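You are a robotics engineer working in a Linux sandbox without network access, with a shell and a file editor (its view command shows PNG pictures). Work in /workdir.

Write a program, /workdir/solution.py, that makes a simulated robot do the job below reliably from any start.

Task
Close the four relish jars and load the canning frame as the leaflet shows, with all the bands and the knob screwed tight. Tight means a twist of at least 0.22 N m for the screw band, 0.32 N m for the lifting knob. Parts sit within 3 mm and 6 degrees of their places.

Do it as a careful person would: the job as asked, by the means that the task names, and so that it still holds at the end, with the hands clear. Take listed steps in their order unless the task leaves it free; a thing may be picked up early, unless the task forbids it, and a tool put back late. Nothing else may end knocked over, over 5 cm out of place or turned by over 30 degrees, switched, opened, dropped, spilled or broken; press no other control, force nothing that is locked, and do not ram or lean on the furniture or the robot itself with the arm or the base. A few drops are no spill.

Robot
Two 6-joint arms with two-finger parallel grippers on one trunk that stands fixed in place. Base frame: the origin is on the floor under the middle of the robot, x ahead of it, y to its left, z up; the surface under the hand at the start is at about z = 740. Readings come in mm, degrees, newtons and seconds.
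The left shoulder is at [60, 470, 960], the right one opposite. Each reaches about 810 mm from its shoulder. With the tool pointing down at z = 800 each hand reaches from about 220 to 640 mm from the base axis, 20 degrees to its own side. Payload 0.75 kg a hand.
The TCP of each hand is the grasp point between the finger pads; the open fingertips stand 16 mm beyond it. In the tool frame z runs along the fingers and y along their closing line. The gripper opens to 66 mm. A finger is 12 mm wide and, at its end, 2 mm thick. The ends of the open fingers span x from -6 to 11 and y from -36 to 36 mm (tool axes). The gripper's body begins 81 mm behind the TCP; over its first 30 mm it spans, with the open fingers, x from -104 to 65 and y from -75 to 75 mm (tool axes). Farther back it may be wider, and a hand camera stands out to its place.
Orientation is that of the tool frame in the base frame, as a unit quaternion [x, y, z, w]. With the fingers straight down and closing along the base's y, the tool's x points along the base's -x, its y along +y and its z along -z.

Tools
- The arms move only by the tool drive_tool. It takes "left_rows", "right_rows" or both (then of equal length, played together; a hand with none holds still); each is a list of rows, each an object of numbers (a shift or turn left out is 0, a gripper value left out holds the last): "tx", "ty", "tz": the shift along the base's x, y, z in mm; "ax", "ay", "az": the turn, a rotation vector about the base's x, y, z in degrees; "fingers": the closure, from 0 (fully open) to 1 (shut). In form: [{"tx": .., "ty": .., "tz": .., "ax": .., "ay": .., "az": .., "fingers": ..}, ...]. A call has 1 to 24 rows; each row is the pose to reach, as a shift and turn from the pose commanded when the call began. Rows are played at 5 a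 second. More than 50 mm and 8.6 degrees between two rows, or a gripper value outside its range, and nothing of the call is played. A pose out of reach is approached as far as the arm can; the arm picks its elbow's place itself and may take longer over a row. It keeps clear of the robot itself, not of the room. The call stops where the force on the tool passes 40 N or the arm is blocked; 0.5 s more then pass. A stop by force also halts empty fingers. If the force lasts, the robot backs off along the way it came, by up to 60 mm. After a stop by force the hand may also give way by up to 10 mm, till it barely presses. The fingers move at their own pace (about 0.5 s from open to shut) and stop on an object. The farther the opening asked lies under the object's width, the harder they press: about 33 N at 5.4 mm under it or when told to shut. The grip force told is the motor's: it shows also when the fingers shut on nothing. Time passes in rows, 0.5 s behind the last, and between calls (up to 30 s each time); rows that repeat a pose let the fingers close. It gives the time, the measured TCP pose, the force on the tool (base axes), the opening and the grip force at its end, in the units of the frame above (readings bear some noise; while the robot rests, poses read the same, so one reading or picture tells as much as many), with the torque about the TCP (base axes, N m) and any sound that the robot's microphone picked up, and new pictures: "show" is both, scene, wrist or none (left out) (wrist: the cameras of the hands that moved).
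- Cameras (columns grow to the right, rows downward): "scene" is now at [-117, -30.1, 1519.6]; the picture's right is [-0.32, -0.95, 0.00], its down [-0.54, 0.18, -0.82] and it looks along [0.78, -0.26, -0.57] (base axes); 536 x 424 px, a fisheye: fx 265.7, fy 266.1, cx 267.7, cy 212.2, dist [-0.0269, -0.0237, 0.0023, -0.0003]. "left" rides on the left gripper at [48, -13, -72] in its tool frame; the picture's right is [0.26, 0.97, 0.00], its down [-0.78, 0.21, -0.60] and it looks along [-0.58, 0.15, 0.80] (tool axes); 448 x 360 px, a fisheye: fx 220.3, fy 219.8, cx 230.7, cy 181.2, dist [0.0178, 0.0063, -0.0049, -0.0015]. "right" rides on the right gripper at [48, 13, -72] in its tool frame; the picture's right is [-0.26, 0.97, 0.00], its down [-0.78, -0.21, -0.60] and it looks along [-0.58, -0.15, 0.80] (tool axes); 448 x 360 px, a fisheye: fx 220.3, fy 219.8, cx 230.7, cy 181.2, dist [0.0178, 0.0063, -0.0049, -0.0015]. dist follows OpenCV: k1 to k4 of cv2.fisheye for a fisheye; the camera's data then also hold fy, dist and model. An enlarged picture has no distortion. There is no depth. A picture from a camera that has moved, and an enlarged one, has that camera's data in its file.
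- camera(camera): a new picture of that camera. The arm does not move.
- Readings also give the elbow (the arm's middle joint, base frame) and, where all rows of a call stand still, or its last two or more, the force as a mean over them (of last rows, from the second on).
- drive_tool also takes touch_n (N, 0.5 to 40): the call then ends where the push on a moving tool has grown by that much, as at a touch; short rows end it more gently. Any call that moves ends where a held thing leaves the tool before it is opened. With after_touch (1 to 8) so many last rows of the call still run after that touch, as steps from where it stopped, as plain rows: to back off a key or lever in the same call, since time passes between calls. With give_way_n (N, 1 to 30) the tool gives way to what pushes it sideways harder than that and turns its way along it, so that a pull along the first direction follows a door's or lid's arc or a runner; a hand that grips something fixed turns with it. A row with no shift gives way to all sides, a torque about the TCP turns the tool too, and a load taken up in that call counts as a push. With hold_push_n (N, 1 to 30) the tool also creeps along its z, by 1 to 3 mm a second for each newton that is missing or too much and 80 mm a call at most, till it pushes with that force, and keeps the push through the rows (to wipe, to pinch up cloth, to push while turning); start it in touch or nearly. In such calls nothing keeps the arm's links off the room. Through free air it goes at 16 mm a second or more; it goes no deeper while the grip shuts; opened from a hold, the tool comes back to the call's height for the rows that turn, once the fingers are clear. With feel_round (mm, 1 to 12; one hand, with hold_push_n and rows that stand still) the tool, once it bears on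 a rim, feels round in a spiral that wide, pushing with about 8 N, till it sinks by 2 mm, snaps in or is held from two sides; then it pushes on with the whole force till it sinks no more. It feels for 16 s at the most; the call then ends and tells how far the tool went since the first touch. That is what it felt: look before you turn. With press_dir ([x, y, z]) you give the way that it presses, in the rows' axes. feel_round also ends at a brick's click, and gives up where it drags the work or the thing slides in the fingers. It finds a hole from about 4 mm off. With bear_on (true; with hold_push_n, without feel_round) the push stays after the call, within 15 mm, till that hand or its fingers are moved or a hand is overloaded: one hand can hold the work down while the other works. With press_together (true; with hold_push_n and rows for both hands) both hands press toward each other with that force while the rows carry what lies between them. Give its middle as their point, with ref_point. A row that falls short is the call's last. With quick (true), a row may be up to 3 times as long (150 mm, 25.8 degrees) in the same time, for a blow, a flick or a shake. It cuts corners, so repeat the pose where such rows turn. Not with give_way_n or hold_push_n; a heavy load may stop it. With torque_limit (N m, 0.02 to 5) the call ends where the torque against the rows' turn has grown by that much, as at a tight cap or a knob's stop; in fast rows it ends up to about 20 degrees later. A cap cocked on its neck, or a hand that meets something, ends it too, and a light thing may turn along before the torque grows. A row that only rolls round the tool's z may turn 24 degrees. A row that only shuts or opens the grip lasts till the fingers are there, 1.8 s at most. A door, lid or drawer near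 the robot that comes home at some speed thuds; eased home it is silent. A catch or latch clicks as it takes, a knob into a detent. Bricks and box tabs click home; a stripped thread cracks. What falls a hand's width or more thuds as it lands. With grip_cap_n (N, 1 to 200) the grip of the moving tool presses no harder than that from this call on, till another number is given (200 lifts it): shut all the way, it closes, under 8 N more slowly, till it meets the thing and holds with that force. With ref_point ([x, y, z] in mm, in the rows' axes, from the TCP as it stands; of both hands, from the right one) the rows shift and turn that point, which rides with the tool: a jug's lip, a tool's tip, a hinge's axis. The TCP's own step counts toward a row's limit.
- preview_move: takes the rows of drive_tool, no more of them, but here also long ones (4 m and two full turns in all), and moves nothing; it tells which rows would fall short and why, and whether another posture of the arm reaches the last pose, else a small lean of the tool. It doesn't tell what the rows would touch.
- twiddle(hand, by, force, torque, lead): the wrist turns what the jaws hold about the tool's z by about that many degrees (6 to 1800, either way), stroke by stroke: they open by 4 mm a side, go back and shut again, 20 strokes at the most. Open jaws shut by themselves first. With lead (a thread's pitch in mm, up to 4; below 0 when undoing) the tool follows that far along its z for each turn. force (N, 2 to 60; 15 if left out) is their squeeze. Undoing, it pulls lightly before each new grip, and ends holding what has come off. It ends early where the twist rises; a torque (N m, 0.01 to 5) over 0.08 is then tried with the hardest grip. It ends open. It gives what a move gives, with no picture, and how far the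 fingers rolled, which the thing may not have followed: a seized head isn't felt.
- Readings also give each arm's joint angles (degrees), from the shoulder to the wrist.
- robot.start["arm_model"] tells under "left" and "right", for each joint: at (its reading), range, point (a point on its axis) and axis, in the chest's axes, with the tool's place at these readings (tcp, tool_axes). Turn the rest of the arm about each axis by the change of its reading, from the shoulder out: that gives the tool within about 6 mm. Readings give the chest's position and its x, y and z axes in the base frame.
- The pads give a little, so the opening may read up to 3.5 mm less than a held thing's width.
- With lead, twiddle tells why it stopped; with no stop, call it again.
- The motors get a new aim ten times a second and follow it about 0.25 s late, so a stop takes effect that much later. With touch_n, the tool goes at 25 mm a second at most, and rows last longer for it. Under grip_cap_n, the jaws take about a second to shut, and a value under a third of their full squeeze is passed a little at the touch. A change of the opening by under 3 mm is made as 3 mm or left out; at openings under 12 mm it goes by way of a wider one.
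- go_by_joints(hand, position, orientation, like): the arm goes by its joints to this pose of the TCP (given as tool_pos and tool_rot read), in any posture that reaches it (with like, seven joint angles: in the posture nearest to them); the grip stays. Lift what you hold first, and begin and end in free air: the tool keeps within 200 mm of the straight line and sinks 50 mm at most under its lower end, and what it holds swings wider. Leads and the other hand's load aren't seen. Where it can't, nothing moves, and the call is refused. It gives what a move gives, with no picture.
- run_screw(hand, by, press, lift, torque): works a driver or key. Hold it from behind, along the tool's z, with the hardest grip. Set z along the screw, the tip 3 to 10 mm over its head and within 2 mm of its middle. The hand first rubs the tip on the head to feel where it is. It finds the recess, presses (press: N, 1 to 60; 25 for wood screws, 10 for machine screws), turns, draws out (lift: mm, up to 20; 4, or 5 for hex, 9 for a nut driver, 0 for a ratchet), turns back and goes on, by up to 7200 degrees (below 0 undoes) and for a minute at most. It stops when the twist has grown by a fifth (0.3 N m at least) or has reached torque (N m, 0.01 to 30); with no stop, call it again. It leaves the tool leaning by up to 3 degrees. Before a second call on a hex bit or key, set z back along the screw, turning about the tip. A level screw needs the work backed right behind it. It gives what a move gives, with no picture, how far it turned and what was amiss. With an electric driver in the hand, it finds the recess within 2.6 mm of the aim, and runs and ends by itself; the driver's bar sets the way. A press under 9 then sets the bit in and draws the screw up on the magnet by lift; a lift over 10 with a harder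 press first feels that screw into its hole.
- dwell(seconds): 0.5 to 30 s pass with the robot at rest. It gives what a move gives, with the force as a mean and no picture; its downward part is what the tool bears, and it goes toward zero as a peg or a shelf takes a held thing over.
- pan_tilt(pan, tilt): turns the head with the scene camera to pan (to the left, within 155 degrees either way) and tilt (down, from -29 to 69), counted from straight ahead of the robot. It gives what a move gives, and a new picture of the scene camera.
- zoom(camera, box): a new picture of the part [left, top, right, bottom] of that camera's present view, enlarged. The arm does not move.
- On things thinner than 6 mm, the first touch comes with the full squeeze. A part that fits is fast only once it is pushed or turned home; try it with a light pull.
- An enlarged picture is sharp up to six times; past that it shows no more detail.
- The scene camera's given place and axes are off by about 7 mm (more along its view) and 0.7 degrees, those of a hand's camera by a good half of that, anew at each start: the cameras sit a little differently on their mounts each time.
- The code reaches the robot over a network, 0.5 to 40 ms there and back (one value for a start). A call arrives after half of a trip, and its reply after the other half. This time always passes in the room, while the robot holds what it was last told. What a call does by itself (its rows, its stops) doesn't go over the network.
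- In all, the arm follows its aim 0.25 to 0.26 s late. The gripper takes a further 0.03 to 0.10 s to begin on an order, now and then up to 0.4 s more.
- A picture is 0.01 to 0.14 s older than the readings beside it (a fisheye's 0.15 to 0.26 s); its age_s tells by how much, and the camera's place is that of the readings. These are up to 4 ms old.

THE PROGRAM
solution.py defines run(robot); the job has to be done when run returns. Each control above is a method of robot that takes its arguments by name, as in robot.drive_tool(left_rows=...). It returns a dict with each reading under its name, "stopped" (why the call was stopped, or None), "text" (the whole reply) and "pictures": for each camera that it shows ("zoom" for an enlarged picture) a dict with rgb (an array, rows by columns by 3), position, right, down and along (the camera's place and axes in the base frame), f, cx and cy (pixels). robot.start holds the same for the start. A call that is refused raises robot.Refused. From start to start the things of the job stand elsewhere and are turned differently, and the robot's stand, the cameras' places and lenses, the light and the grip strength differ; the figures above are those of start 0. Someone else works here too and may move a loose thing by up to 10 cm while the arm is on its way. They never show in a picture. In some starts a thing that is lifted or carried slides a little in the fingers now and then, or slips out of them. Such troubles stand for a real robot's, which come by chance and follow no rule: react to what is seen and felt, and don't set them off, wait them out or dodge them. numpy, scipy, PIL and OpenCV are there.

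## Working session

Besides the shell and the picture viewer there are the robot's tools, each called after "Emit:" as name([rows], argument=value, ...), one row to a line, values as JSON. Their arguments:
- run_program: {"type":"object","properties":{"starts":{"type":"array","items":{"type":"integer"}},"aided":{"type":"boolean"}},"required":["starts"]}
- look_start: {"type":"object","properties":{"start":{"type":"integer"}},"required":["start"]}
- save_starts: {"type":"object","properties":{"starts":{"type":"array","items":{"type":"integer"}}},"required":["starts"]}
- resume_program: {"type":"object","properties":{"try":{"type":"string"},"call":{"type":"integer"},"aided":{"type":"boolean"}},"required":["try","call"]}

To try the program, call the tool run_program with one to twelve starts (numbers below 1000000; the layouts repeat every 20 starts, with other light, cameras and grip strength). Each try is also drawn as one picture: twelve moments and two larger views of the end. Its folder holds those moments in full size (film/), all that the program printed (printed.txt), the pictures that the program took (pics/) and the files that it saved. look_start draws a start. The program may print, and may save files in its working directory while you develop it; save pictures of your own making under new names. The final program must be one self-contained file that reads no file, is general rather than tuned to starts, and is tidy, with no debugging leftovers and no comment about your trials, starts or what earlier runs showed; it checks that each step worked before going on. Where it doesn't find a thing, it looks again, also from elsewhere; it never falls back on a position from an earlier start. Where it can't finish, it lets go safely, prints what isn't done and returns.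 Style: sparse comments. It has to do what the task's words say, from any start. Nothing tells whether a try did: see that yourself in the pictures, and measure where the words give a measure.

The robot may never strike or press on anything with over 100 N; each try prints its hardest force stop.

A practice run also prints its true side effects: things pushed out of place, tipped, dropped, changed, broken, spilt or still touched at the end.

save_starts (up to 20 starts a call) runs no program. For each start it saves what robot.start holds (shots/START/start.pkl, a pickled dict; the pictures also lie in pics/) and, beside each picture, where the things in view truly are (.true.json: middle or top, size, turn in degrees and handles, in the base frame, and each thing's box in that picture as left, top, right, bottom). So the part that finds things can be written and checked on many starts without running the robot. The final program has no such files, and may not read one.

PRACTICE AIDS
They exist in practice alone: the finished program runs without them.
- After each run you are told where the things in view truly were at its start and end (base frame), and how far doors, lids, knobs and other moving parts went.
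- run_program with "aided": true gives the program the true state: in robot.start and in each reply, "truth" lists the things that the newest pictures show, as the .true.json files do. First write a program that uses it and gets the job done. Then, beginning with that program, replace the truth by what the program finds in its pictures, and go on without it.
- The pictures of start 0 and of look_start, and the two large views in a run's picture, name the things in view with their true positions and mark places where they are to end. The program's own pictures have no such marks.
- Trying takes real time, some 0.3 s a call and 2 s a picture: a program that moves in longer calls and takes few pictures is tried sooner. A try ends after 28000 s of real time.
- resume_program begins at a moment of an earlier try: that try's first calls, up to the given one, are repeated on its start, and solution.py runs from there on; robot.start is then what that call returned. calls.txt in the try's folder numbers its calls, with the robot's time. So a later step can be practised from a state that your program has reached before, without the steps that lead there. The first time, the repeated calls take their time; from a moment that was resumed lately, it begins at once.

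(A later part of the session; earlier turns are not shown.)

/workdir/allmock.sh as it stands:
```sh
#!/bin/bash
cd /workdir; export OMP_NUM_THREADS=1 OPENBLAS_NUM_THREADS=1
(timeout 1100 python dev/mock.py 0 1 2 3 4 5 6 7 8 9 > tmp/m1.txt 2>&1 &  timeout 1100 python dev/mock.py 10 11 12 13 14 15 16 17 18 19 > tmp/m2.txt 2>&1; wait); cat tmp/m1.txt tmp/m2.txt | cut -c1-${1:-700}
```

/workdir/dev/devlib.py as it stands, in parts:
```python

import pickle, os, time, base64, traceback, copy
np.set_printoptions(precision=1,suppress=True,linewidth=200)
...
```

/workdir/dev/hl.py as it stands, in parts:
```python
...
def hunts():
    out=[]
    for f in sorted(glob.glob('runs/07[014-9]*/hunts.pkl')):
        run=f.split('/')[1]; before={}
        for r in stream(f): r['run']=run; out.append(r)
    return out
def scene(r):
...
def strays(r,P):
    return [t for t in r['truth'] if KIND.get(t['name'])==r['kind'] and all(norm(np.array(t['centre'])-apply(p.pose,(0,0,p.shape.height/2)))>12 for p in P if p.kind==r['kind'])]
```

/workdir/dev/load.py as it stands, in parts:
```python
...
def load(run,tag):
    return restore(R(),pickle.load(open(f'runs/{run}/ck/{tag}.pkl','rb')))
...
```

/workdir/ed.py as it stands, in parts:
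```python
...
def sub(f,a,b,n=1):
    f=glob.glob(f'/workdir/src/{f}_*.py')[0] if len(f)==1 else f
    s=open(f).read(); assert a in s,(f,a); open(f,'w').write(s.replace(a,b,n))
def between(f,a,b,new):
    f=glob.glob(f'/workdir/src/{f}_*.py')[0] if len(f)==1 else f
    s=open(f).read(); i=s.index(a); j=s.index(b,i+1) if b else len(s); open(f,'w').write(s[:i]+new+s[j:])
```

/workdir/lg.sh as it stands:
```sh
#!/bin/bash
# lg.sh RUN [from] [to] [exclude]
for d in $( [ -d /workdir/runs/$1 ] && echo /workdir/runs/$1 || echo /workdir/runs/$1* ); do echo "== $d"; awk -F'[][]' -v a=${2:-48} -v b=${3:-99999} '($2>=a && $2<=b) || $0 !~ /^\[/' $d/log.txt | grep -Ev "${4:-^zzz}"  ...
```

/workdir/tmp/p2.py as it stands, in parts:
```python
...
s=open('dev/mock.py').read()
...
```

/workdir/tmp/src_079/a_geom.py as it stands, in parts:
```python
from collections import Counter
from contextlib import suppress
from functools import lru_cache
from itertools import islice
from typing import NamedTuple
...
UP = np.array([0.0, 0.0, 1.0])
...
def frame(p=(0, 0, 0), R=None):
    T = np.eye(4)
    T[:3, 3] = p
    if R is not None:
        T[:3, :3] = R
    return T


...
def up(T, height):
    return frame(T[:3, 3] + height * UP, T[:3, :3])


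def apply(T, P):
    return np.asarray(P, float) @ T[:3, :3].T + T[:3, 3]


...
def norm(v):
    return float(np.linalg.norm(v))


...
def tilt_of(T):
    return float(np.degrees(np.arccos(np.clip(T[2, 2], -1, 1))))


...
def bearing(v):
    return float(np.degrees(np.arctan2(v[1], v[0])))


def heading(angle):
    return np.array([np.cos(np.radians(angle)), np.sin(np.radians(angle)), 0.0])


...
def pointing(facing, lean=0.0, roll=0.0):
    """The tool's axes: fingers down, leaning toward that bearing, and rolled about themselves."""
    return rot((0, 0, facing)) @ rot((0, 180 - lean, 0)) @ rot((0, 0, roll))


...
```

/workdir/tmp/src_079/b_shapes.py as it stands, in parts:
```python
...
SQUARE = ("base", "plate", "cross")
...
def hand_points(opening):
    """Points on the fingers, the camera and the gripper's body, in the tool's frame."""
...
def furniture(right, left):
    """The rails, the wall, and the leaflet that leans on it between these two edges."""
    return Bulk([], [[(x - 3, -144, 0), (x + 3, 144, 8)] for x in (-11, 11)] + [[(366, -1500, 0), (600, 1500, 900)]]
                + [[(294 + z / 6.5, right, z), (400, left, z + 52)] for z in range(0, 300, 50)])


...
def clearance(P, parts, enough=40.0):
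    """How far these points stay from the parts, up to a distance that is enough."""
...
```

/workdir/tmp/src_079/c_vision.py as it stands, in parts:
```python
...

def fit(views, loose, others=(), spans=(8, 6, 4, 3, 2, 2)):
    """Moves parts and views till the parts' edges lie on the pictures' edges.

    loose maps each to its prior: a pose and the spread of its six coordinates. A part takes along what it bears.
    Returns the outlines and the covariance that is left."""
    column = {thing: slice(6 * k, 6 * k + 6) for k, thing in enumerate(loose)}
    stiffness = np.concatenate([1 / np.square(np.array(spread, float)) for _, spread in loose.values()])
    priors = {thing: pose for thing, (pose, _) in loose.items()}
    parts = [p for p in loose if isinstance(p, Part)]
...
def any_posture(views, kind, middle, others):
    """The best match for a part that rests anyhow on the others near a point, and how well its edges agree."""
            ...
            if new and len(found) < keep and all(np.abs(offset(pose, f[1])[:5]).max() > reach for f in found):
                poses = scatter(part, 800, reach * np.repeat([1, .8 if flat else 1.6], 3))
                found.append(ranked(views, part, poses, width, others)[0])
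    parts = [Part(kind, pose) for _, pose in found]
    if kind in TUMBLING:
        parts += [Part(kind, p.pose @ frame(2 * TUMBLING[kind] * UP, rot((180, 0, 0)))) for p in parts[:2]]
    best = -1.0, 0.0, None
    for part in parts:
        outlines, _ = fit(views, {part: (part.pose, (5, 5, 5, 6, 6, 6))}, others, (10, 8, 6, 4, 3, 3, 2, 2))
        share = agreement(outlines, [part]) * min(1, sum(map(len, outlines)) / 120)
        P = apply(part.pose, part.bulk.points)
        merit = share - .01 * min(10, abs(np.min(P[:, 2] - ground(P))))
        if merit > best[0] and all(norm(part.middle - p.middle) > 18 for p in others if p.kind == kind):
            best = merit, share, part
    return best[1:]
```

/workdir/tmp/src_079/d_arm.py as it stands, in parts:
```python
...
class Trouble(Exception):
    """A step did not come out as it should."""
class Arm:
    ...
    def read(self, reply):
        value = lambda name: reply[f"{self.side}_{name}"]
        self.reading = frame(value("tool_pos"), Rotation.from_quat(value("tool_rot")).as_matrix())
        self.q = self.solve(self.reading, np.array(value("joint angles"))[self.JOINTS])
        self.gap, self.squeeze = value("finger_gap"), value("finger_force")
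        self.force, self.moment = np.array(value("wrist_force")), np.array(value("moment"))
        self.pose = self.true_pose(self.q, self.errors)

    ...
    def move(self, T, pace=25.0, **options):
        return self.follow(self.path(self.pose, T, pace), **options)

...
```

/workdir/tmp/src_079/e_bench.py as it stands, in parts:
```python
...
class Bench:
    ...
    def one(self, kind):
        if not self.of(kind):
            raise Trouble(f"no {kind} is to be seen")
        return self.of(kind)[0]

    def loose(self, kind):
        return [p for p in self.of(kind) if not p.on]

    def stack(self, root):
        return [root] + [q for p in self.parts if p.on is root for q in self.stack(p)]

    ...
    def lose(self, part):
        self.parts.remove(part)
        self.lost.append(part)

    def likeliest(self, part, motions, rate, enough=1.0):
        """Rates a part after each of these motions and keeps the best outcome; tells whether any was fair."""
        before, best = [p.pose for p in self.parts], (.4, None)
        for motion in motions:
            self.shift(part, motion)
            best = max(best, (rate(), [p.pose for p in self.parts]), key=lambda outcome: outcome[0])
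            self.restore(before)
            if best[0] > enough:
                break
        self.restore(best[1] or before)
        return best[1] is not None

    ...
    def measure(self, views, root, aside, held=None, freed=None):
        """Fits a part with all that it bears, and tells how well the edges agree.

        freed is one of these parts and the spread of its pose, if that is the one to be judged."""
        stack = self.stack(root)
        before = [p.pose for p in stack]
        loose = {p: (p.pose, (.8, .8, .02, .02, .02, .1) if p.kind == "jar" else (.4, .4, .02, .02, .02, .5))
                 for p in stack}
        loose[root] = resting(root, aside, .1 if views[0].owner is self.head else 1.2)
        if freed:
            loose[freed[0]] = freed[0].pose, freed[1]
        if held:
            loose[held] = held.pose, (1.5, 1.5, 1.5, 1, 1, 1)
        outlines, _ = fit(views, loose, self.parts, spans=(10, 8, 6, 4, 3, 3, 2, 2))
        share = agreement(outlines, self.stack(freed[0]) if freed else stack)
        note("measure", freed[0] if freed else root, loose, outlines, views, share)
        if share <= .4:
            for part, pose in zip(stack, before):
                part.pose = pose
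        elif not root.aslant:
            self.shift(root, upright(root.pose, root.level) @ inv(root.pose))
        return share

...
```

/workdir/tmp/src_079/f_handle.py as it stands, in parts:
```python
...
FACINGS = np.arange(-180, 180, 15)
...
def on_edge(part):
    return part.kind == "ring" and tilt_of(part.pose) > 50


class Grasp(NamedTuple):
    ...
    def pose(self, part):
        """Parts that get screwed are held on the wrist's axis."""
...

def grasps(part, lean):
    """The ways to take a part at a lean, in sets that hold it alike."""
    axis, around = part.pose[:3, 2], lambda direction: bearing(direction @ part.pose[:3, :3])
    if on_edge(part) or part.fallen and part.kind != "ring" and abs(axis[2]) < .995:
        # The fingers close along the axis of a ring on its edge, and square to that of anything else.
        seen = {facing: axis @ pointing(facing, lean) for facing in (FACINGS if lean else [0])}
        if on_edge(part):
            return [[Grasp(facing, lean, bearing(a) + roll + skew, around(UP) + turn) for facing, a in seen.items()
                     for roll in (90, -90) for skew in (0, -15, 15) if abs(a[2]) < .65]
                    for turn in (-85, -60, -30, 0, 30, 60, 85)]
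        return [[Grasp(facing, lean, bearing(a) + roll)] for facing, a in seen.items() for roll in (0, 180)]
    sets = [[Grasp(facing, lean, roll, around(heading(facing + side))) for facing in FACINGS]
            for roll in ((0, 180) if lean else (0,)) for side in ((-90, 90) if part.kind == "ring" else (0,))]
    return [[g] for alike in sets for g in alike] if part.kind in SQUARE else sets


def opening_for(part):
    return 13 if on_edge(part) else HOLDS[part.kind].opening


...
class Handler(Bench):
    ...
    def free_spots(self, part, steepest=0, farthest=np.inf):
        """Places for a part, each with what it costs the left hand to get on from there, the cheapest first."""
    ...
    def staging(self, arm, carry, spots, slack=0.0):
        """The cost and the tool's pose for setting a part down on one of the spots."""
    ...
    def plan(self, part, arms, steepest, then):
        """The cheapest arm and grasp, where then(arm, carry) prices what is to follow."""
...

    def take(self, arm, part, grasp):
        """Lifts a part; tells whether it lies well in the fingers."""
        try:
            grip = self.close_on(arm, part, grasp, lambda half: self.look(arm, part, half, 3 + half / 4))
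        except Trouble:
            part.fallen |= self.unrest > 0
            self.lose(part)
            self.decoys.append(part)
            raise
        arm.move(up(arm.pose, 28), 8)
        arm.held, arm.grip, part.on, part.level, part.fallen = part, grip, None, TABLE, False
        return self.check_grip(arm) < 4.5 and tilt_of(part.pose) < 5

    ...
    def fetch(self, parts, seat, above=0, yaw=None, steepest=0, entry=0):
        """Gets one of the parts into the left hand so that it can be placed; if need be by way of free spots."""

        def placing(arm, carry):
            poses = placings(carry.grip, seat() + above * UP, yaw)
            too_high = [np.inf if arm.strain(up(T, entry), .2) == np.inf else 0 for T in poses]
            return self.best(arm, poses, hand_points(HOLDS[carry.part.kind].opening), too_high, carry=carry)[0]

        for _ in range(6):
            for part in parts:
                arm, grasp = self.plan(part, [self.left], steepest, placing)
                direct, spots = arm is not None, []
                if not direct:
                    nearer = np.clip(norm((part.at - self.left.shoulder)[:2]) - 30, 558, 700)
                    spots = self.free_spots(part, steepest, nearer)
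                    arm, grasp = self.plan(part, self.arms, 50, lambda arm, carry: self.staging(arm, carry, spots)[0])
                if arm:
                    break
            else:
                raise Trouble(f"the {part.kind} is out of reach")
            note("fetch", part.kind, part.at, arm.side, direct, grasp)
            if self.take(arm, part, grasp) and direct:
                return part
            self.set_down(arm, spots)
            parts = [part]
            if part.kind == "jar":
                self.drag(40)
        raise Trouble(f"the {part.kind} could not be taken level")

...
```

```bash
cd /workdir && grep -c 'HUNT knob' runs/07[3-9]*/log.txt | grep -v ':0'; cat dev/hl.py; cat tmp/hunt2.py | head -30
```

```text
runs/075_start106/log.txt:48
runs/075_start107/log.txt:36
exec(open('dev/load.py').read())
def hunts():
    out=[]
    for f in sorted(glob.glob('runs/07[014-9]*/hunts.pkl')):
        run=f.split('/')[1]; before={}
        for r in stream(f): r['run']=run; out.append(r)
    return out
def scene(r):
    P=[Part(k,T) for k,T,l,o in r['parts']]
    for p,(k,T,l,o) in zip(P,r['parts']): p.level=l; p.on=None if o is None else P[o]
    V=[]
    for d in r['views']:
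        p=picture(r['run'],d['crc'])
        if p is None: continue
        v=View(p,d['grey']); v.pose=d['pose']; v.clear=np.frombuffer(zlib.decompress(d['mask']),np.uint8).reshape(v.clear.shape).copy(); v.owner=None; V.append(v)
    return P,V
def strays(r,P):
    return [t for t in r['truth'] if KIND.get(t['name'])==r['kind'] and all(norm(np.array(t['centre'])-apply(p.pose,(0,0,p.shape.height/2)))>12 for p in P if p.kind==r['kind'])]
exec(open('dev/hl.py').read())
H=hunts()
for i in map(int,sys.argv[1:]):
    r=H[i]; P,V=scene(r); t=time.time(); kind=os.environ.get('KIND',r['kind']); share,p=any_posture(V[:3],kind,r['at'],P)
    S=strays(r,P); print(i,kind,f'{time.time()-t:.0f}s',[(round(norm((np.array(s['centre'])-r['at'])[:2])),s['tilt']) for s in S],f'{share:.2f}',p and f"d{min([norm(p.middle-s['centre']) for s in S]+[999]):.0f} t{tilt_of(p.pose):.0f}",flush=True)
```

```bash
cd /workdir && export OMP_NUM_THREADS=1; cat > tmp/e1.py <<'E'
from ed import *
sub('a','from contextlib import suppress\n','from contextlib import suppress\nfrom copy import copy\n')
sub('c','''        outlines, _ = fit(views, {part: (part.pose, (5, 5, 5, 6, 6, 6))}, others, (10, 8, 6, 4, 3, 3, 2, 2))
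''','''        loose = {copy(view): (view.pose, (.7, .7, .3, .05, .05, .05)) for view in views}
        outlines, _ = fit(list(loose), {**loose, part: (part.pose, (5, 5, 5, 6, 6, 6))}, others, (10, 8, 6, 4, 3, 3, 2, 2))
''')
sub('b','''[[(366, -1500, 0), (600, 1500, 900)]]
                + [[(294 + z / 6.5, right, z), (400, left, z + 52)]''','''[[(366, -1500, -50), (600, 1500, 900)]]
                + [[(294 + z / 6.5, right, -50), (400, left, z + 52)]''')
E
cp -r src tmp/src_pre080; cat ed.py; python - <<'E'
exec(open('dev/hl.py').read())
print(len(hunts()))
E
cat > tmp/hunt3.py <<'E'
exec(open('dev/hl.py').read())
H=hunts()
for i in range(int(sys.argv[1]),len(H),int(sys.argv[2])):
    r=H[i]; P,V=scene(r); kind=r['kind']; S=strays(r,P); out=[]
    for kind in (r['kind'],{'lid':'knob','knob':'lid','ring':'lid','band':'jar','jar':'band','cross':'lid'}[r['kind']]):
        share,p=any_posture(V[:3],kind,r['at'],P); out.append(f"{kind} {share:.2f} "+(f"d{min([norm(p.middle-s['centre']) for s in S]+[999]):.0f} t{tilt_of(p.pose):.0f}" if p else ''))
    print(i,[(round(norm((np.array(s['centre'])-r['at'])[:2])),s['tilt']) for s in S],*out,sep=' | ',flush=True)
E
(timeout 560 python tmp/hunt3.py 0 3 > tmp/h_old.txt &) ; sleep 5; PYTHONPATH=. python tmp/e1.py; timeout 550 python tmp/hunt3.py 0 3 > tmp/h_new.txt; paste -d'\n' tmp/h_old.txt tmp/h_new.txt
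```

```text
import glob
def sub(f,a,b,n=1):
    f=glob.glob(f'/workdir/src/{f}_*.py')[0] if len(f)==1 else f
    s=open(f).read(); assert a in s,(f,a); open(f,'w').write(s.replace(a,b,n))
def between(f,a,b,new):
    f=glob.glob(f'/workdir/src/{f}_*.py')[0] if len(f)==1 else f
    s=open(f).read(); i=s.index(a); j=s.index(b,i+1) if b else len(s); open(f,'w').write(s[:i]+new+s[j:])
72Traceback (most recent call last):
  File "/workdir/tmp/hunt3.py", line 6, in <module>
    share,p=any_posture(V[:3],kind,r['at'],P); out.append(f"{kind} {share:.2f} "+(f"d{min([norm(p.middle-s['centre']) for s in S]+[999]):.0f} t{tilt_of(p.pose):.0f}" if p else ''))
            ~~~~~~~~~~~^^^^^^^^^^^^^^^^^^^^^^
  File "<string>", line 325, in any_posture
TypeError: 'module' object is not callable. Did you mean: 'copy.copy(...)'?
```

```bash
cd /workdir && export OMP_NUM_THREADS=1; sed -i 's/import pickle, os, time, base64, traceback, copy/import pickle, os, time, base64, traceback/' dev/devlib.py; grep -n 'copy\.' dev/devlib.py dev/mock.py dev/inject.py; timeout 560 python tmp/hunt3.py 0 3 > tmp/h_new.txt; paste -d'\n' tmp/h_old.txt tmp/h_new.txt
```

```text
0 | [(5, 0)] | jar 0.87 d4 t0 | band 0.32 d30 t16
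0 | [(5, 0)] | jar 0.89 d4 t0 | band 0.35 d30 t16
3 | [(30, 90), (180, 90), (57, 0), (148, 90)] | jar 0.95 d5 t91 | band 0.64 d10 t95
3 | [(30, 90), (180, 90), (57, 0), (148, 90)] | jar 0.98 d5 t90 | band 0.72 d9 t87
6 | [(9148, 53), (110, 90), (10374, 14)] | jar 0.87 d9 t91 | band 0.64 d16 t91
6 | [(9148, 53), (110, 90), (10374, 14)] | jar 0.99 d10 t90 | band 0.71 d17 t105
9 | [(38, 50), (112, 90)] | jar 0.85 d6 t90 | band 0.66 d29 t54
9 | [(38, 50), (112, 90)] | jar 0.97 d6 t90 | band 0.60 d28 t53
12 | [(77, 90)] | jar 0.85 d7 t91 | band 0.42 d27 t84
12 | [(77, 90)] | jar 0.95 d6 t90 | band 0.47 d24 t76
15 | [(19, 90), (123, 90), (71, 0), (165, 90)] | jar 0.93 d8 t91 | band 0.66 d5 t95
15 | [(19, 90), (123, 90), (71, 0), (165, 90)] | jar 0.98 d8 t90 | band 0.85 d8 t99
18 | [(194, 113), (134, 141), (24, 121)] | ring 1.00 d4 t120 | lid 0.80 d54 t172
18 | [(194, 113), (134, 141), (24, 121)] | ring 1.00 d4 t60 | lid 0.91 d55 t175
21 | [(142, 180), (77, 0)] | lid 0.96 d5 t8 | knob 0.86 d123 t11
21 | [(142, 180), (77, 0)] | lid 1.00 d4 t7 | knob 0.98 d195 t10
24 | [(208, 180)] | band 0.41 d241 t89 | jar 0.26 d193 t99
24 | [(208, 180)] | band 0.50 d241 t92 | jar 0.26 d194 t99
27 | [(154, 180)] | band 0.94 d133 t63 | jar 0.56 d141 t130
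27 | [(154, 180)] | band 0.96 d133 t63 | jar 0.58 d141 t131
30 | [(18, 127)] | ring 1.00 d6 t53 | lid 0.83 d50 t6
30 | [(18, 127)] | ring 1.00 d7 t53 | lid 0.89 d52 t174
33 | [(93, 127), (60, 107), (93, 0), (23, 117)] | ring 1.00 d6 t127 | lid 0.83 d53 t172
33 | [(93, 127), (60, 107), (93, 0), (23, 117)] | ring 1.00 d7 t53 | lid 0.91 d50 t6
36 | [(83, 78), (4, 0), (12, 0)] | lid 0.85 d10 t179 | knob 0.45 d35 t55
36 | [(83, 78), (4, 0), (12, 0)] | lid 0.91 d10 t180 | knob 0.46 d35 t52
39 | [(52, 90)] | band 0.81 d90 t179 | jar 0.35 d94 t119
39 | [(52, 90)] | band 0.81 d91 t179 | jar 0.38 d109 t39
42 | [] | knob 0.49 d999 t66 | lid 0.94 d999 t1
42 | [] | knob 0.45 d999 t96 | lid 0.95 d999 t1
45 | [(50, 73), (23, 63)] | ring 0.94 d5 t73 | lid 0.86 d36 t179
45 | [(50, 73), (23, 63)] | ring 0.94 d5 t73 | lid 0.81 d32 t5
48 | [(12, 21)] | lid 0.97 d6 t30 | knob 0.71 d98 t143
48 | [(12, 21)] | lid 1.00 d5 t29 | knob 0.76 d98 t143
51 | [(51, 21), (495, 0), (93, 2), (700, 0)] | lid 1.00 d54 t8 | knob 0.88 d95 t24
51 | [(51, 21), (495, 0), (93, 2), (700, 0)] | lid 1.00 d54 t7 | knob 0.88 d95 t26
54 | [(373, 0)] | band 0.97 d264 t4 | jar 0.45 d360 t135
54 | [(373, 0)] | band 0.97 d264 t4 | jar 0.50 d352 t137
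57 | [(21, 8)] | cross 0.93 d5 t8 | lid 0.72 d64 t71
57 | [(21, 8)] | cross 0.93 d5 t8 | lid 0.76 d63 t76
```

```bash
cd /workdir && diff -r src tmp/src_pre080; pgrep -fa hunt3
```

```text
diff -r src/a_geom.py tmp/src_pre080/a_geom.py
3d2
< from copy import copy
diff -r src/b_shapes.py tmp/src_pre080/b_shapes.py
201,202c201,202
<     return Bulk([], [[(x - 3, -144, 0), (x + 3, 144, 8)] for x in (-11, 11)] + [[(366, -1500, -50), (600, 1500, 900)]]
<                 + [[(294 + z / 6.5, right, -50), (400, left, z + 52)] for z in range(0, 300, 50)])
---
>     return Bulk([], [[(x - 3, -144, 0), (x + 3, 144, 8)] for x in (-11, 11)] + [[(366, -1500, 0), (600, 1500, 900)]]
>                 + [[(294 + z / 6.5, right, z), (400, left, z + 52)] for z in range(0, 300, 50)])
diff -r src/c_vision.py tmp/src_pre080/c_vision.py
325,326c325
<         loose = {copy(view): (view.pose, (.7, .7, .3, .05, .05, .05)) for view in views}
<         outlines, _ = fit(list(loose), {**loose, part: (part.pose, (5, 5, 5, 6, 6, 6))}, others, (10, 8, 6, 4, 3, 3, 2, 2))
---
>         outlines, _ = fit(views, {part: (part.pose, (5, 5, 5, 6, 6, 6))}, others, (10, 8, 6, 4, 3, 3, 2, 2))
```

```bash
cd /workdir && export OMP_NUM_THREADS=1; cat > tmp/e1.py <<'E'
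from ed import *
sub('c','''        outlines, _ = fit(list(loose), {**loose, part: (part.pose, (5, 5, 5, 6, 6, 6))}, others, (10, 8, 6, 4, 3, 3, 2, 2))
''','''        outlines, _ = fit(list(loose), {**loose, part: (part.pose, (5, 5, 5, 6, 6, 6))}, others, CLOSING_IN)
''')
sub('c','''def fit(views, loose,''','''CLOSING_IN = 10, 8, 6, 4, 3, 3, 2, 2


def fit(views, loose,''')
sub('e','outlines, _ = fit(views, loose, self.parts, spans=(10, 8, 6, 4, 3, 3, 2, 2))','outlines, _ = fit(views, loose, self.parts, CLOSING_IN)')
sub('f','return part.kind == "ring" and tilt_of(part.pose) > 50','return part.kind == "ring" and tilt_of(part.pose) > 40')
between('f','def grasps(part, lean):','def opening_for','''def grasps(part, lean):
    """The ways to take a part at a lean, in sets that hold it alike.

    The fingers close square to the axis of a tipped part, and also along that of a ring on its edge."""
    axis, around = part.pose[:3, 2], lambda direction: bearing(direction @ part.pose[:3, :3])
    seen = {facing: axis @ pointing(facing, lean) for facing in (FACINGS if lean else [0])}
    if part.fallen and part.kind != "ring" and abs(axis[2]) < .995:
        return [[Grasp(facing, lean, bearing(a) + roll)] for facing, a in seen.items() for roll in (0, 180)]
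    sets = [[Grasp(facing, lean, roll, around(heading(facing + side))) for facing in FACINGS]
            for roll in ((0, 180) if lean else (0,)) for side in ((-90, 90) if part.kind == "ring" else (0,))]
    if on_edge(part):
        edgewise = [[Grasp(facing, lean, bearing(a) + roll + skew, around(UP) + turn) for facing, a in seen.items()
                     for roll in (90, -90) for skew in (0, -15, 15) if abs(a[2]) < .65]
                    for turn in (-85, -60, -30, 0, 30, 60, 85)]
        return edgewise + sets * int(axis[2] > .45)
    return [[g] for alike in sets for g in alike] if part.kind in SQUARE else sets


''')
sub('f','''            part.fallen |= self.unrest > 0
            self.lose(part)
            self.decoys.append(part)
            raise
        arm.move(up(arm.pose, 28), 8)
''','''            self.doubt(part)
            raise
        if part.fallen:
            self.draw_clear(arm, part, grip)
        arm.move(up(arm.pose, 28), 8)
''')
sub('f','''    def take(self, arm, part, grasp):''','''    def draw_clear(self, arm, part, grip):
        """Moves a part off the frame's side, where it might catch under the plate."""
        points = apply(arm.pose, np.vstack([hand_points(round(arm.gap)), apply(grip, part.bulk.points)]))
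        room = lambda shift: clearance(points + shift, [p for p in self.stack(self.one("base")) if p is not part], 4)
        shift = max((9 * heading(a) + 4 * UP for a in range(0, 360, 30)), key=room)
        if room(shift) > room(4 * UP) + 2:
            arm.move(frame(shift) @ arm.pose, 4)

    def take(self, arm, part, grasp):''')
sub('f','''            else:
                raise Trouble(f"the {part.kind} is out of reach")''','''            else:
                self.doubt(part)
                raise Trouble(f"the {part.kind} is out of reach")''')
sub('e','''    def likeliest(self''','''    def doubt(self, part):
        """Has a part searched for anew; if that has not helped before, from close by and in any posture."""
        part.fallen |= self.unrest > 0
        self.lose(part)
        self.decoys.append(part)

    def likeliest(self''')
E
PYTHONPATH=. python tmp/e1.py; cat > tmp/q.py <<'E'
exec(open('dev/load.py').read())
np.set_printoptions(precision=1,suppress=True,linewidth=200)
j=load('079_start146','end'); part=j.loose('ring')[0]; t=time.time()
for a in j.arms: a.parked=True
spots=j.free_spots(part,0,558); got={}
def then(arm,carry):
    c,T=j.staging(arm,carry,spots); got[carry.origin.tobytes()]=(c,T,carry); return c
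arm,g=j.plan(part,j.arms,50,then); print(arm and arm.side,g,time.time()-t)
c,T,carry=got[g.pose(part).tobytes()]; print(tilt_of(T@carry.grip),j.room(g.pose(part),hand_points(13)))
arm.pose=g.pose(part); arm.gap=3; arm.move=lambda T,p: print('shift',(T[:3,3]-arm.pose[:3,3])@j.one('base').pose[:3,:3]); j.draw_clear(arm,part,carry.grip)
E
python tmp/q.py
```

```text
left Grasp(facing=np.int64(-105), lean=40, roll=0, around=-177.60687891923823) 30.165847539901733
0.0 1.7550862610636813
shift [7.7 4.6 4. ]
```

```bash
cd /workdir && ./lg.sh 079_start142 48 3000 'JUDGE|^ |peck|home' | grep -Ev '\] (sits|touch|pinch|twist|turn|regrip|centre|tight|dragged)' | grep -B6 -A42 'INJECT band' | cut -c1-150; grep -c TROUBLE runs/079_*/log.txt
```

```text
[836] fetch band [494.4 -19.5 740. ] left True G(-45,25,0,-14.863082376952416)
[841] m band 0.82 [0.5 0.5 -0.9 0.2] err [0.8 2.7 -0.4]
[843] m band 0.91 [0.5 -0.3 -0.5 0. ] err [1.3 2.5 0. ]
[849] at grasp band G(-45,25,0,-14.863082376952416) [-0.9 1.2 -2.6] [-3.7 4.3 1.3]
[852] grip band 1.00 [0.7 0.2 -0.4 0. ] err [2.4 2.2 -0.6] tilt 1/0 [5.5 0.6 19.6]
[852] grip band 1.00 [0.7 0.2 -0.4 0. ] err [2.4 2.1 -0.7] tilt 1/0 [5.4 0.6 19.7]
[856] INJECT band [-7.3 -103.6 96.6] 8/32
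[856] TROUBLE injected drop ['place_band', 'bring', 'sight_from', 'travel', 'follow']
[863] stock [1, 4, 3, 1, 4, 1, 4, 1]
[870] HUNT band [498.9 270.5 855.6] 0.89 [495.5 242.8 767.9] tilt 88 err [0.6 0.4 1.1] tilt 88/90
[870] drag [516.6 367.1 740. ] [0. 40. 0.] left G(-15,0,0,-11.590606163625) [array([0., 40., 0.])]
[872] m base 0.80 [-0.1 0.1 1.2 -0.1] err [0.5 1.8 1.2] yaw -0.5
[874] m base 0.76 [0.4 0.2 1. 0.1] err [0.8 2.1 1. ] yaw -0.4
[879] at grasp base G(-15,0,0,-11.590606163625) [-0.1 0.2 -0.8] [-0.4 -0.7 2.4]
[886] m base 0.79 [0.1 0.3 1.3 -0.6] err [0.4 2.3 1.3] yaw 0.0
[886] fetch band [495.5 242.8 767.9] left True G(60,25,9.899426999914603,0.0)
[888] m band 0.96 [-0. 1.3 -2.3 1.6] err [0.8 2.8 -1.3] tilt 89/90
[890] m band 0.98 [0.4 0.6 1.9 0.2] err [1.2 3.3 0.6] tilt 89/90
[896] at grasp band G(60,25,9.899426999914603,0.0) [0.8 0.3 -0.3] [-0.2 -1.1 0.8]
[899] grip band 0.87 [-0.5 0.9 0.2 -0.3] err [1.6 2.8 0.7] tilt 89/90 [-7.6 1.3 14.7]
[899] grip band 0.86 [-0.5 1. 0.2 -0.3] err [1.6 2.8 0.7] tilt 89/90 [-7.7 1.3 14.8]
[899] TROUBLE there is no free spot for the band ['place_band', 'fetch', 'set_down']
[910] stock [1, 4, 3, 1, 4, 1, 4, 1]
[917] HUNT band [492.2 234.7 762.8] 0.87 [492.2 245. 767.1] tilt 89 err [1.1 1.7 0.4] tilt 89/90
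[917] fetch band [492.2 245. 767.1] left True G(60,25,10.71427258947336,0.0)
[920] m band 0.96 [0. 0.1 -0.5 1.2] err [1.3 3.9 -0.2] tilt 89/90
[922] m band 0.97 [0.5 0.1 0.6 0.2] err [1.8 4. 0.5] tilt 89/90
[931] at grasp band G(60,25,10.71427258947336,0.0) [-0.6 0.9 -0.7] [-0.6 2.4 0.8]
[934] grip band 0.80 [-0.5 0.7 1. -0.6] err [1.6 2.9 1.3] tilt 89/89 [-8.5 1.1 13.7]
[934] grip band 0.81 [-0.4 0.8 0.9 -0.6] err [1.6 2.9 1.2] tilt 89/89 [-8.5 1.1 13.7]
[934] TROUBLE there is no free spot for the band ['place_band', 'fetch', 'set_down']
[944] stock [1, 4, 3, 1, 4, 1, 4, 1]
[951] HUNT band [484.2 239.8 768.1] 0.89 [494.4 240.4 767.6] tilt 89 err [0.3 1.1 0.7] tilt 89/90
[951] fetch band [494.4 240.4 767.6] left True G(45,25,-5.490568980080497,0.0)
[954] m band 0.98 [0.7 0.2 -1.1 1.6] err [1.1 3.4 -0.4] tilt 89/90
[956] m band 0.97 [0.3 0. 0.6 -0.2] err [1.5 3.5 0.2] tilt 89/90
[960] at grasp band G(45,25,-5.490568980080497,0.0) [-0.8 -0.1 0.3] [-2.7 1. 1.1]
[963] grip band 0.84 [-0.8 0.9 0.4 -0.4] err [1. 3.6 0.6] tilt 89/90 [-8.5 1.4 15.5]
[963] grip band 0.84 [-0.8 0.9 0.4 -0.4] err [1. 3.6 0.5] tilt 89/90 [-8.5 1.4 15.5]
[963] TROUBLE there is no free spot for the band ['place_band', 'fetch', 'set_down']
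[973] stock [1, 4, 3, 1, 4, 1, 4, 1]
[980] HUNT band [489.9 234.6 767.4] 0.87 [484.5 247.5 767.7] tilt 89 err [0.4 1.3 1. ] tilt 89/90
[980] fetch band [484.5 247.5 767.7] left True G(45,25,-5.160148252980205,0.0)
[983] m band 0.97 [0.5 0.5 -1.3 1.8] err [1. 3.9 -0.4] tilt 89/90
[985] m band 0.97 [0.1 -0.1 0.7 0. ] err [1.1 3.8 0.3] tilt 89/90
[991] at grasp band G(45,25,-5.160148252980205,0.0) [-0.5 1.8 -1.2] [-1. 1.1 0.3]
[994] grip band 0.84 [0.1 1.3 0.7 -1. ] err [1.3 3.3 0.9] tilt 89/90 [-8.5 1. 13.5]
[994] grip band 0.84 [0.1 1.3 0.7 -1. ] err [1.4 3.3 0.9] tilt 89/90 [-8.5 1. 13.5]
[994] TROUBLE there is no free spot for the band ['place_band', 'fetch', 'set_down']
runs/079_start140/log.txt:6
runs/079_start141/log.txt:5
runs/079_start142/log.txt:6
runs/079_start143/log.txt:14
runs/079_start145/log.txt:14
runs/079_start146/log.txt:14
runs/079_start149/log.txt:10
runs/079_start151/log.txt:18
runs/079_start152/log.txt:14
runs/079_start153/log.txt:7
runs/079_start156/log.txt:6
runs/079_start159/log.txt:9
```

```bash
cd /workdir && export OMP_NUM_THREADS=1; cat > tmp/e1.py <<'E'
from ed import *
sub('f','''                arm, grasp = self.plan(part, [self.left], steepest, placing)
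''','''                tipped = part.fallen and tilt_of(part.pose) > 5
                arm, grasp = (None, None) if tipped else self.plan(part, [self.left], steepest, placing)
''')
E
PYTHONPATH=. python tmp/e1.py; ./allmock.sh 330 2>&1 | tail -24
```

```text
0 [424.  50.] 69s sw480,420,570,560,400,500 sw480,420,570,560,400,500 DRAGl40>669 p30 DRAGl30>540 j0 j0 DRAGl0>454 jL10 j0 jL35 j0 DRAGl0>449 r0 r0 r0 r0 rL15 r0 rL25 r0 lR15 l25 lR15 l25 lR15 l25 lR15 l25 bR15 b25 bR15 b25 bR15 b25 bR15 b25 cR20 cL40 c10 kR15 kL25 k0 [491. 347.]
1 [425.  -3.] 62s sw480,420,570,560,400,500 sw480,420,570,560,400,500 DRAGr35>715 p45 DRAGl45>614 j0 j10 j30 j30 DRAGl20>468 r0 r0 r0 r0 rL20 r0 rR20 rL20 r0 lR20 l20 lR20 l20 lR20 l20 lR20 l20 bR20 b20 bR20 b20 bR20 b20 bR20 b20 cR20 cL30 c10 kR40 kL10 k0 [508. 337.]
2 [424.  49.] 61s sw480,420,570,560,400,500 sw480,420,570,560,400,500 p35 DRAGl35>566 j0 j0 DRAGl0>532 j10 DRAGl0>473 jL30 j0 DRAGl0>468 r0 r0 r0 rL25 r0 lR15 l25 lR15 l25 lR15 l25 lR15 l25 bR15 b25 bR15 b25 bR25 b15 bR15 b25 cR20 cL30 c10 kR15 kL25 k0 [517. 370.]
3 [425. 100.] 53s sw480,420,570,560,400,500 sw480,420,570,560,400,500 DRAGl40>670 p30 DRAGl35>515 j0 j0 j0 jL40 j0 DRAGl0>471 r0 r0 r0 rL20 r0 lR20 l20 lR15 l25 lR15 l25 lR15 l25 bR15 b25 bR15 b25 bR15 b25 bR15 b25 cR25 cL25 c10 kR35 kL10 k0 [529. 430.]
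4 [424. 149.] 46s sw480,420,570,560,400,500 sw480,420,570,560,400,500 DRAGl30>656 p25 DRAGl25>523 j0 j0 DRAGl0>466 jL15 j0 jL40 j0 rL25 r0 r0 r0 rL10 r0 r0 lR25 l15 lR25 l15 lR30 l15 lR25 l15 b25 bR0 b15 bR0 b15 bR10 b15 cR30 cL25 c10 kR0 kL15 k0 [521. 401.]
5 [424. 199.] 29s sw480,420,570,560,400,500 sw480,420,570,560,400,500 DRAGl15>587 p10 DRAGl15>513 j0 j0 j0 DRAGl0>472 j0 rL25 r0 rL10 r0 r0 r0 r0 l15 lR0 l10 lR10 l10 lR0 l10 b25 bR10 b10 bR0 b10 bR0 b10 cR40 c10 kR25 k0 [531. 439.]
6 [374.  99.] 29s sw480,420,545,560,400,500 sw480,420,545,535,400,500 DRAGl30>616 p15 DRAGl20>512 j0 j0 DRAGl0>472 j0 jL10 j0 DRAGl0>462 r0 r0 r0 r0 rL10 r0 lR0 l20 lR0 l20 lR0 l20 lR0 l20 bR10 b15 bR0 b20 bR0 b20 bR0 b20 cR20 c10 kR35 k0 [511. 370.]
7 [425. 145.] 34s sw480,420,570,560,400,500 sw480,420,570,560,400,500 DRAGl25>627 p20 DRAGl25>543 j0 j0 DRAGl0>473 jL15 j0 jL35 j0 r0 r0 r0 r0 r0 r0 r0 l20 lR0 l15 lR0 l15 lR0 l15 bR0 b15 bR0 b15 bR30 b15 bR10 b15 cR30 cL25 c10 kR10 kL15 k0 [533. 456.]
8 [424.  -4.] 62s sw480,420,570,560,400,500 sw480,420,570,560,400,500 DRAGr30>712 p45 DRAGl40>569 j0 j0 j15 DRAGl0>473 jL35 j0 r0 r0 rL10 r0 rL15 r0 rR15 rL20 r0 lR15 l20 lR15 l25 lR15 l20 lR15 l20 bR15 b20 bR25 b15 bR15 b20 bR15 b25 cR15 cL30 c10 kR15 kL20 k0 [513. 336.]
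9 [425.  46.] 54s sw480,420,570,560,400,500 sw480,420,570,560,400,500 DRAGr35>699 p40 DRAGl35>566 j0 DRAGl0>543 j0 j10 DRAGl0>474 jL20 j0 DRAGl0>466 r0 r0 r0 r0 rL25 r0 rL35 r0 lR15 l25 lR15 l25 lR15 l25 lR30 l10 bR15 b25 bR15 b25 bR15 b25 bR15 b25 cR25 cL35 c10 kR15 kL25 k0 [514. 365.]
10 [425. 146.] 31s sw480,420,570,560,400,500 sw480,420,570,560,400,500 DRAGl30>613 p15 DRAGl10>544 j0 j0 DRAGl0>491 j0 jL10 j0 DRAGl0>471 r0 rL25 r0 r0 r0 r0 l15 lR35 l10 lR0 l15 lR10 l15 bR10 b15 bR0 b15 bR0 b15 bR0 b15 cR40 c10 kR0 kL15 k0 [528. 412.]
11 [324.  50.] 33s sw480,420,470,460,400,500 sw480,420,470,560,400,500 DRAGr15>595 p10 DRAGl15>468 j0 j0 j0 j0 DRAGl0>460 r0 r0 rL15 r0 r0 r0 r0 lR0 l10 lR0 l10 lR0 l10 lR0 l10 bR0 b10 bR0 b10 bR0 b10 bR0 b10 cR10 c10 kR15 k0 [498. 329.]
12 [324.  49.] 33s sw480,420,470,535,400,500 sw480,420,470,560,400,500 DRAGr15>619 p15 DRAGl15>505 j0 j0 j0 j0 DRAGl0>453 r0 r0 r0 r0 rR15 r0 lR0 l10 lR0 l10 lR0 l10 lR0 l10 bR0 b10 bR0 b10 bR0 b10 bR0 b10 cR10 c10 kR15 k0 [495. 342.]
13 [375. 100.] 28s sw480,420,545,560,400,500 sw480,420,520,560,400,500 DRAGr30>619 p15 DRAGl15>501 j0 j0 j0 ^high:jar ^high:jar DRAGl0>473 jL15 j0 DRAGl0>468 r0 r0 r0 r0 r0 l25 l20 lR0 l20 lR0 l20 bR0 b20 bR0 b20 bR15 b10 bR0 b20 cR20 c10 kR25 k0 [515. 359.]
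14 [324.  -4.] 38s sw480,420,470,410,400,500 sw480,420,470,560,400,500 DRAGr0>658 p25 DRAGl30>469 j0 j0 j0 j0 DRAGl0>434 r0 r0 rL10 r0 rR10 r0 lR0 l10 lR0 l10 lR0 l10 lR0 l10 bR0 b10 bR0 b10 bR0 b10 bR0 b10 cR15 c10 kR10 k0 [471. 330.]
15 [424.  99.] 51s sw480,420,570,560,400,500 sw480,420,570,560,400,500 DRAGl30>647 p25 DRAGl35>582 j0 j0 j20 j20 DRAGl10>553 DRAGl0>473 r0 r0 r0 r0 rL10 r0 l25 lR20 l20 lR20 l20 lR15 l25 bR20 b20 bR15 b25 bR15 b25 bR20 b20 cR25 cL25 c10 kR10 kL25 k0 [533. 440.]
16 [374.  50.] 37s sw480,420,520,560,400,500 sw480,420,520,560,400,500 DRAGl25>642 p20 DRAGl20>533 j0 j0 DRAGl0>491 j0 jL10 j0 DRAGl0>467 r0 r0 r0 r0 r0 rL20 r0 lR10 l10 lR10 l10 lR10 l10 lR10 l10 bR10 b15 bR10 b10 bR10 b10 bR10 b10 cR20 c10 kR25 k0 [515. 368.]
17 [425.  47.] 62s sw480,420,570,560,400,500 sw480,420,570,560,400,500 DRAGr40>707 p45 DRAGl40>572 j0 j0 DRAGl0>470 j0 jL35 j0 r0 r0 r0 r0 r0 r0 rL25 r0 lR15 l25 lR15 l20 lR15 l25 lR15 l20 bR15 b25 bR25 b15 bR15 b25 bR15 b25 cR25 cL35 c10 kR15 kL25 k0 [508. 329.]
18 [424.  45.] 52s sw480,420,570,560,400,500 sw480,420,570,560,400,500 DRAGr30>682 p35 DRAGl30>521 j0 j0 DRAGl0>468 jL25 j0 jL40 j0 r0 r0 r0 r0 rL25 r0 lR15 l20 lR15 l20 lR15 l20 lR15 l20 bR15 b20 bR15 b20 bR15 b20 bR15 b20 cR20 cL30 c10 kR15 kL20 k0 [508. 334.]
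19 [374.  96.] 26s sw480,420,545,560,400,500 sw480,420,520,560,400,500 DRAGl15>605 p10 DRAGl10>504 j0 j0 DRAGl0>475 j0 j0 r0 r0 r0 rL25 r0 r0 l20 lR0 l20 lR0 l20 lR0 l20 bR10 b15 bR0 b20 bR0 b20 bR0 b20 cR20 c10 ?hit:band-5:travel/sight_from kR25 k0 [513. 328.]
```

```bash
cd /workdir && cat dev/mock.py
```

```text
import os,glob,json,pickle,sys,time,traceback
for f in sorted(glob.glob('src/[a-g]_*.py')): exec(open(f).read())
exec(open('dev/util.py').read())
V=len(sys.argv)==2 and not os.environ.get('Q'); ROUGH=float(os.environ.get('ROUGH',0)); UPTO=os.environ.get('UPTO')
L=[]; TR=[]
judge=lambda:0
def note(tag,*a):
    if V and tag in('fetch','drag','trouble'): print(tag,*a)
    if tag=='fetch': L.append(f"{a[0][0]}{'' if a[3] else a[2][0].upper()}{a[4].lean:.0f}")
    if tag=='drag': L.append(f"DRAG{a[2][0]}{a[3].lean:.0f}>{norm((a[0]+a[1])[:2]-(60,470)):.0f}")
    if tag=='trouble' and 'no way' in str(a[0]):
        tb=a[0].__traceback__
        while tb.tb_next: tb=tb.tb_next
        v=tb.tb_frame.f_locals; arm=v['arm']
        L.append(str([(k,X[:3,3].round(),arm.angles(X)[0][3:].round(),round(arm.angles(X)[1]),round(clearance(apply(X,v['points']),v['self'].of('rails'),9))) for k,X in(('from',arm.pose),('start',v['start']),('end',v['end']),('T',v['T']))]).replace('array','')+str([f.name for f in traceback.extract_tb(a[0].__traceback__)][2:]))
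    if tag=='checkpoint' and a[0]==UPTO: raise SystemError
    if tag=='trouble' and 'moved' in str(a[0]): L.append('~'+str(a[0]).split()[0]); return
    if tag=='trouble':
        L.append(f'!!{a[0]}')
        if not ROUGH or sum('!!' in x for x in L)>3: L.append('FAILED'); raise SystemError
class MArm(Arm):
    def follow(s,path,rest=1,fingers=None):
        if fingers is not None: s.gap=66*(1-fingers)
        for T in path:
            if s.strain(T,1)==np.inf: L.append(f'?reach{s.angles(T)[0][3:].round()},{s.angles(T)[1]:.0f}'); break
        for T in path[:-3]:
            if s.job.dragging or traceback.extract_stack()[-3].name=='take': break
            O=[p for p in s.job.parts if p is not s.held and not(s.held and s.held.kind in('plate','cross','knob') and p.kind=='base') and not (s.held and s.held.kind=='jar' and p.kind in('plate',))]
            c=[(clearance(apply(T,s.points()),[p],5),p.kind) for p in O]
            if min(c)[0]<-.5 and V: print('HIT',s.held and s.held.kind,path.index(T) if 0 else [T is X for X in path].index(True),len(path),T[:3,3],(T@s.grip)[:3,3],[(p.kind,p.at,round(clearance(apply(T,hand_points(round(s.gap))),[p],5))) for p in O if clearance(apply(T,s.points()),[p],5)<0])
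            if min(c)[0]<-.5: L.append(f'?hit:{min(c)[1]}{min(c)[0]:.0f}:{traceback.extract_stack()[-2].name}/{traceback.extract_stack()[-3].name}'); break
        if s.held and len(path)>4 and traceback.extract_stack()[-2].name in('travel','draw_near'):
            P=np.array([apply(T@s.grip,(0,0,0)) for T in [s.pose]+list(path)]); TR.append((s.held.kind,P,topview(s.job,f'{s.side} {s.held.kind}')))
            if P[:,2].max()>885 and s.held.kind in('jar',) or np.median(P[:,2])>885 and len(P)>22: L.append(f'^high:{s.held.kind}')
        s.pose=path[-1]
    def jump(s,T): s.pose=T
    def settle(s,p,*a): s.pose=frame(p-s.at)@s.pose
    def lower(s,p,*a):
        p=p.copy(); n=traceback.extract_stack()[-2].name; p[2]+={'set_down':7,'push_home':5,'touch':5}.get(n,0); s.settle(p); return True
    def bear(s,*a): pass
    wiggle=relax=nudge=load=bear
    def steps_for(s,*a): return 0
    twist=.5
    def held_down(s): return True
    def set_fingers(s,o,*a):
        s.gap=o or HOLDS[s.job.kind].gap; s.job.dragging=(o==0 and s.job.kind=='base')
class MJob(Job):
    dragging=False
    def look(s,*a,**k): pass
    def check_grip(s,arm): arm.held.pose=arm.pose@arm.grip; return 0
    def fits(s,part):
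        P=apply(part.pose,part.bulk.points); low,high=s.top
        return clearance(P,[p for p in s.parts if p not in s.stack(part)])>12 and (P[:,:2]>low+10).all() and (P[:,:2]<high-10).all() and min(norm((part.at-a.shoulder)[:2]) for a in s.arms)<735
    def close_on(s,arm,part,*a):
        s.kind=part.kind
        if rng.random()<.08*ROUGH and part.at[2]<741 and part.kind!='ring':
            for _ in range(30):
                M=frame(part.at)@standing(*rng.uniform(40,100)*heading(rng.uniform(0,360)),rng.normal(0,15))@frame(-part.at); s.shift(part,M)
                if s.fits(part): raise Trouble(part.kind+' moved')
                s.shift(part,inv(M))
        return super().close_on(arm,part,*a)
    def drag(s,*a):
        done=super().drag(*a)
        if done and ROUGH:
            b=s.one('base'); M=frame(b.at)@standing(*rng.normal(0,4,2),0,rng.normal(0,7))@frame(-b.at); s.shift(b,M)
            if clearance(apply(b.pose,b.bulk.points),[p for p in s.parts if p not in s.stack(b)])<0: s.shift(b,inv(M))
        return done
    def grip_to_turn(s,part): s.kind=part.kind; super().grip_to_turn(part)
    def place_jar(s):
        k=sum(p.done for p in s.of('jar'))
        if os.environ.get('FALL') and k==seed//20%4 and not hasattr(s,'fell'):
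            s.drag(40); s.fell=1; jar=s.candidates('jar',s.one('base').at+(0,200,0))[0]; B=s.one('base').pose; O=[p for p in s.parts if p is not jar]; mode=os.environ['FALL']
            for _ in range(2000):
                a=rng.uniform(0,360); side=rng.choice([90,180]); Rr=rot({'lie':90,'tilt':rng.uniform(35,52),'stand':0}[mode]*heading(a))
                if mode=='lie': c=apply(B,rot((0,0,90*rng.integers(4)))@(rng.uniform(110,170),rng.uniform(-110,110),28.2)); ok=(c-B[:3,3])@(-.6,.8,0)>0
                elif mode=='stand': c=apply(B,(*rng.uniform(-75,75,2),73.6)); ok=True
                else: c=apply(B,(*HOLES[rng.integers(4)],53))+Rr[:,2]*(14,14,0); ok=True
                jar.pose=frame(c-Rr[:,2]*37.5,Rr); P=apply(jar.pose,jar.bulk.points); low,high=s.top
                if ok and clearance(P,[p for p in O if mode=='lie' or p.kind!='plate'])>-.5 and (c[:2]>low+30).all() and (c[:2]<high-30).all(): break
            jar.fallen=True; jar.level=jar.at[2]; L.append(f'FELL{apply(inv(B),c)[:2].round()}r{norm((c-s.left.shoulder)[:2]):.0f}h{wrap(bearing(Rr[:,2])-bearing(c-s.left.shoulder)):.0f}')
        super().place_jar()
    tries=0
    def misfit(s,part,*a,**k):
        return np.zeros(3),UP
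    def compare(s,*a,**k): return 1
    def survey(s,*a): 
        for a in s.arms: s.park(a)
    def turn(s,part,*a):
        s.left.pose=s.left.pose@frame(R=rot((0,0,2*STROKE)))
        for t in range(0,360,30):
            c=clearance(apply(s.left.pose@frame(R=rot((0,0,t))),hand_points(53)),s.of('rails'),5)
            if c<4: L.append(f'?sweep{c:.0f}'); break
        part.level=TABLE+LEVELS[part.kind]
    def let_go(s,part): s.left.gap=HOLDS[part.kind].opening-3; s.left.pose=up(s.left.pose,24); part.pose=upright(part.pose,part.level)
    def twist_band(s,band,side): s.left.pose=up(s.left.pose,20); return .4
class R: pass
for seed in map(int,sys.argv[1:]):
    n=seed%20
    r=R(); r.start=pickle.load(open(f'shots/{n}/start.pkl','rb'))
    T=[]
    for f in glob.glob(f'shots/{n}/pics/*.true.json'):
        d=json.load(open(f)); d=d if isinstance(d,list) else d.get('things',d)
        for p in truth_parts([t for t in d if t['name'] in KIND]):
            if all(norm(p.at-q.at)>2 for q in T): T.append(p)
    j=MJob(r); j.left,j.right=j.arms=tuple(MArm(r,s) for s in('left','right'))
    for a in j.arms: a.job=j; a.parked=True
    m=np.mean([p.at for p in T if p.kind=='ring'],0); c=[p.at for p in T if p.kind=='cross'][0]
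    rails=Part('rails',standing(round((m[0]-425)/50)*50+425,m[1]-8)); j.parts=[rails]+T
    LEAF={18:-65,19:-76,3:-95,5:-79,7:-94,8:-57,0:-81,1:-114,10:-65,11:-126,14:-76,15:-96}; mid=LEAF.get(n,-90)
    for f in sorted(glob.glob('runs/*/ck/begun.pkl')):
        if f>'runs/064' and int(f.split('start')[1].split('/')[0])%20==n:
            d=pickle.load(open(f,'rb')); e=np.mean([p['pose'][:3,3] for p in d['parts'] if p['kind']=='ring'],0)-m
            rails.pose=standing(*([p['pose'][:3,3] for p in d['parts'] if p['kind']=='rails'][0]-e)[:2])
            if d.get('leaflet'): mid=np.mean(d['leaflet'][0])
    if n==3: rails.pose=standing(425,100)
    rails.bulk=furniture(mid-219,mid+219)
    rng=np.random.default_rng(n)
    for p in T:
        if p.kind=='ring' and p.tilt>3: p.pose=nudged(up(p.pose,5),np.r_[0,0,0,0,p.tilt*np.sign(p.at[0]-rails.at[0]),0])
    for f in sorted(glob.glob('runs/*/ck/begun.pkl')):
        if f>'runs/064' and int(f.split('start')[1].split('/')[0])%20==n:
            d=pickle.load(open(f,'rb'))
            if len(d['parts'])==21:
                j.parts=[Part(p['kind'],p['pose']) for p in d['parts']]; j.one('rails').bulk=rails.bulk
    for k,cnt in j.COUNTS.items():
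        while len(j.of(k))<cnt:
            p=Part(k,standing(*(rails.at[:2]+rng.uniform((-25,-560),(300,-200)))))
            if clearance(apply(p.pose,BULKS[k].points),j.parts)>22 and norm(p.at[:2]-(60,-470))<705: j.parts.append(p)
    L.clear(); t=time.time(); rng=np.random.default_rng(seed)
    if ROUGH:
        for p in j.parts:
            if p.kind!='rails': p.pose=frame((*rng.normal(0,1.5,2),0))@p.pose
    a=topview(j,str(n))
    try:
        for a_ in j.arms[::-1]*(not ROUGH):
            a_.picture=lambda: a_.pose
            L.append('sw'+','.join(f"{norm((X[:3,3]-a_.shoulder)[:2]):.0f}" for X in list(j.sweep(a_))))
        if not os.environ.get('DRY'): j.work()
    except SystemError: pass
    print(seed,rails.at[:2].round(),f'{time.time()-t:.0f}s',' '.join(L),j.one('base').at[:2].round(),flush=True)
    ims=[]
    for k,P,im in TR:
        for p in P: cv2.circle(im,(int((690-p[1])*.42),int((850-p[0])*.42)),2,(0,160,0) if p[2]<772 else (0,160,255) if p[2]<805 else (0,0,255),-1)
        ims.append(im[30:230,20:-40])
    ims=[im for im,t in zip(ims,TR) if t[0] in('plate','jar')][:12]; TR.clear()
    if ims: ims+=[ims[0]*0]*(-len(ims)%4); cv2.imwrite(f'tmp/tr{n}.png',np.vstack([np.hstack(ims[i:i+4]) for i in range(0,len(ims),4)]))
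    cv2.imwrite(f'tmp/lay{n}a.png',a); cv2.imwrite(f'tmp/lay{n}b.png',topview(j,str(n)))
```

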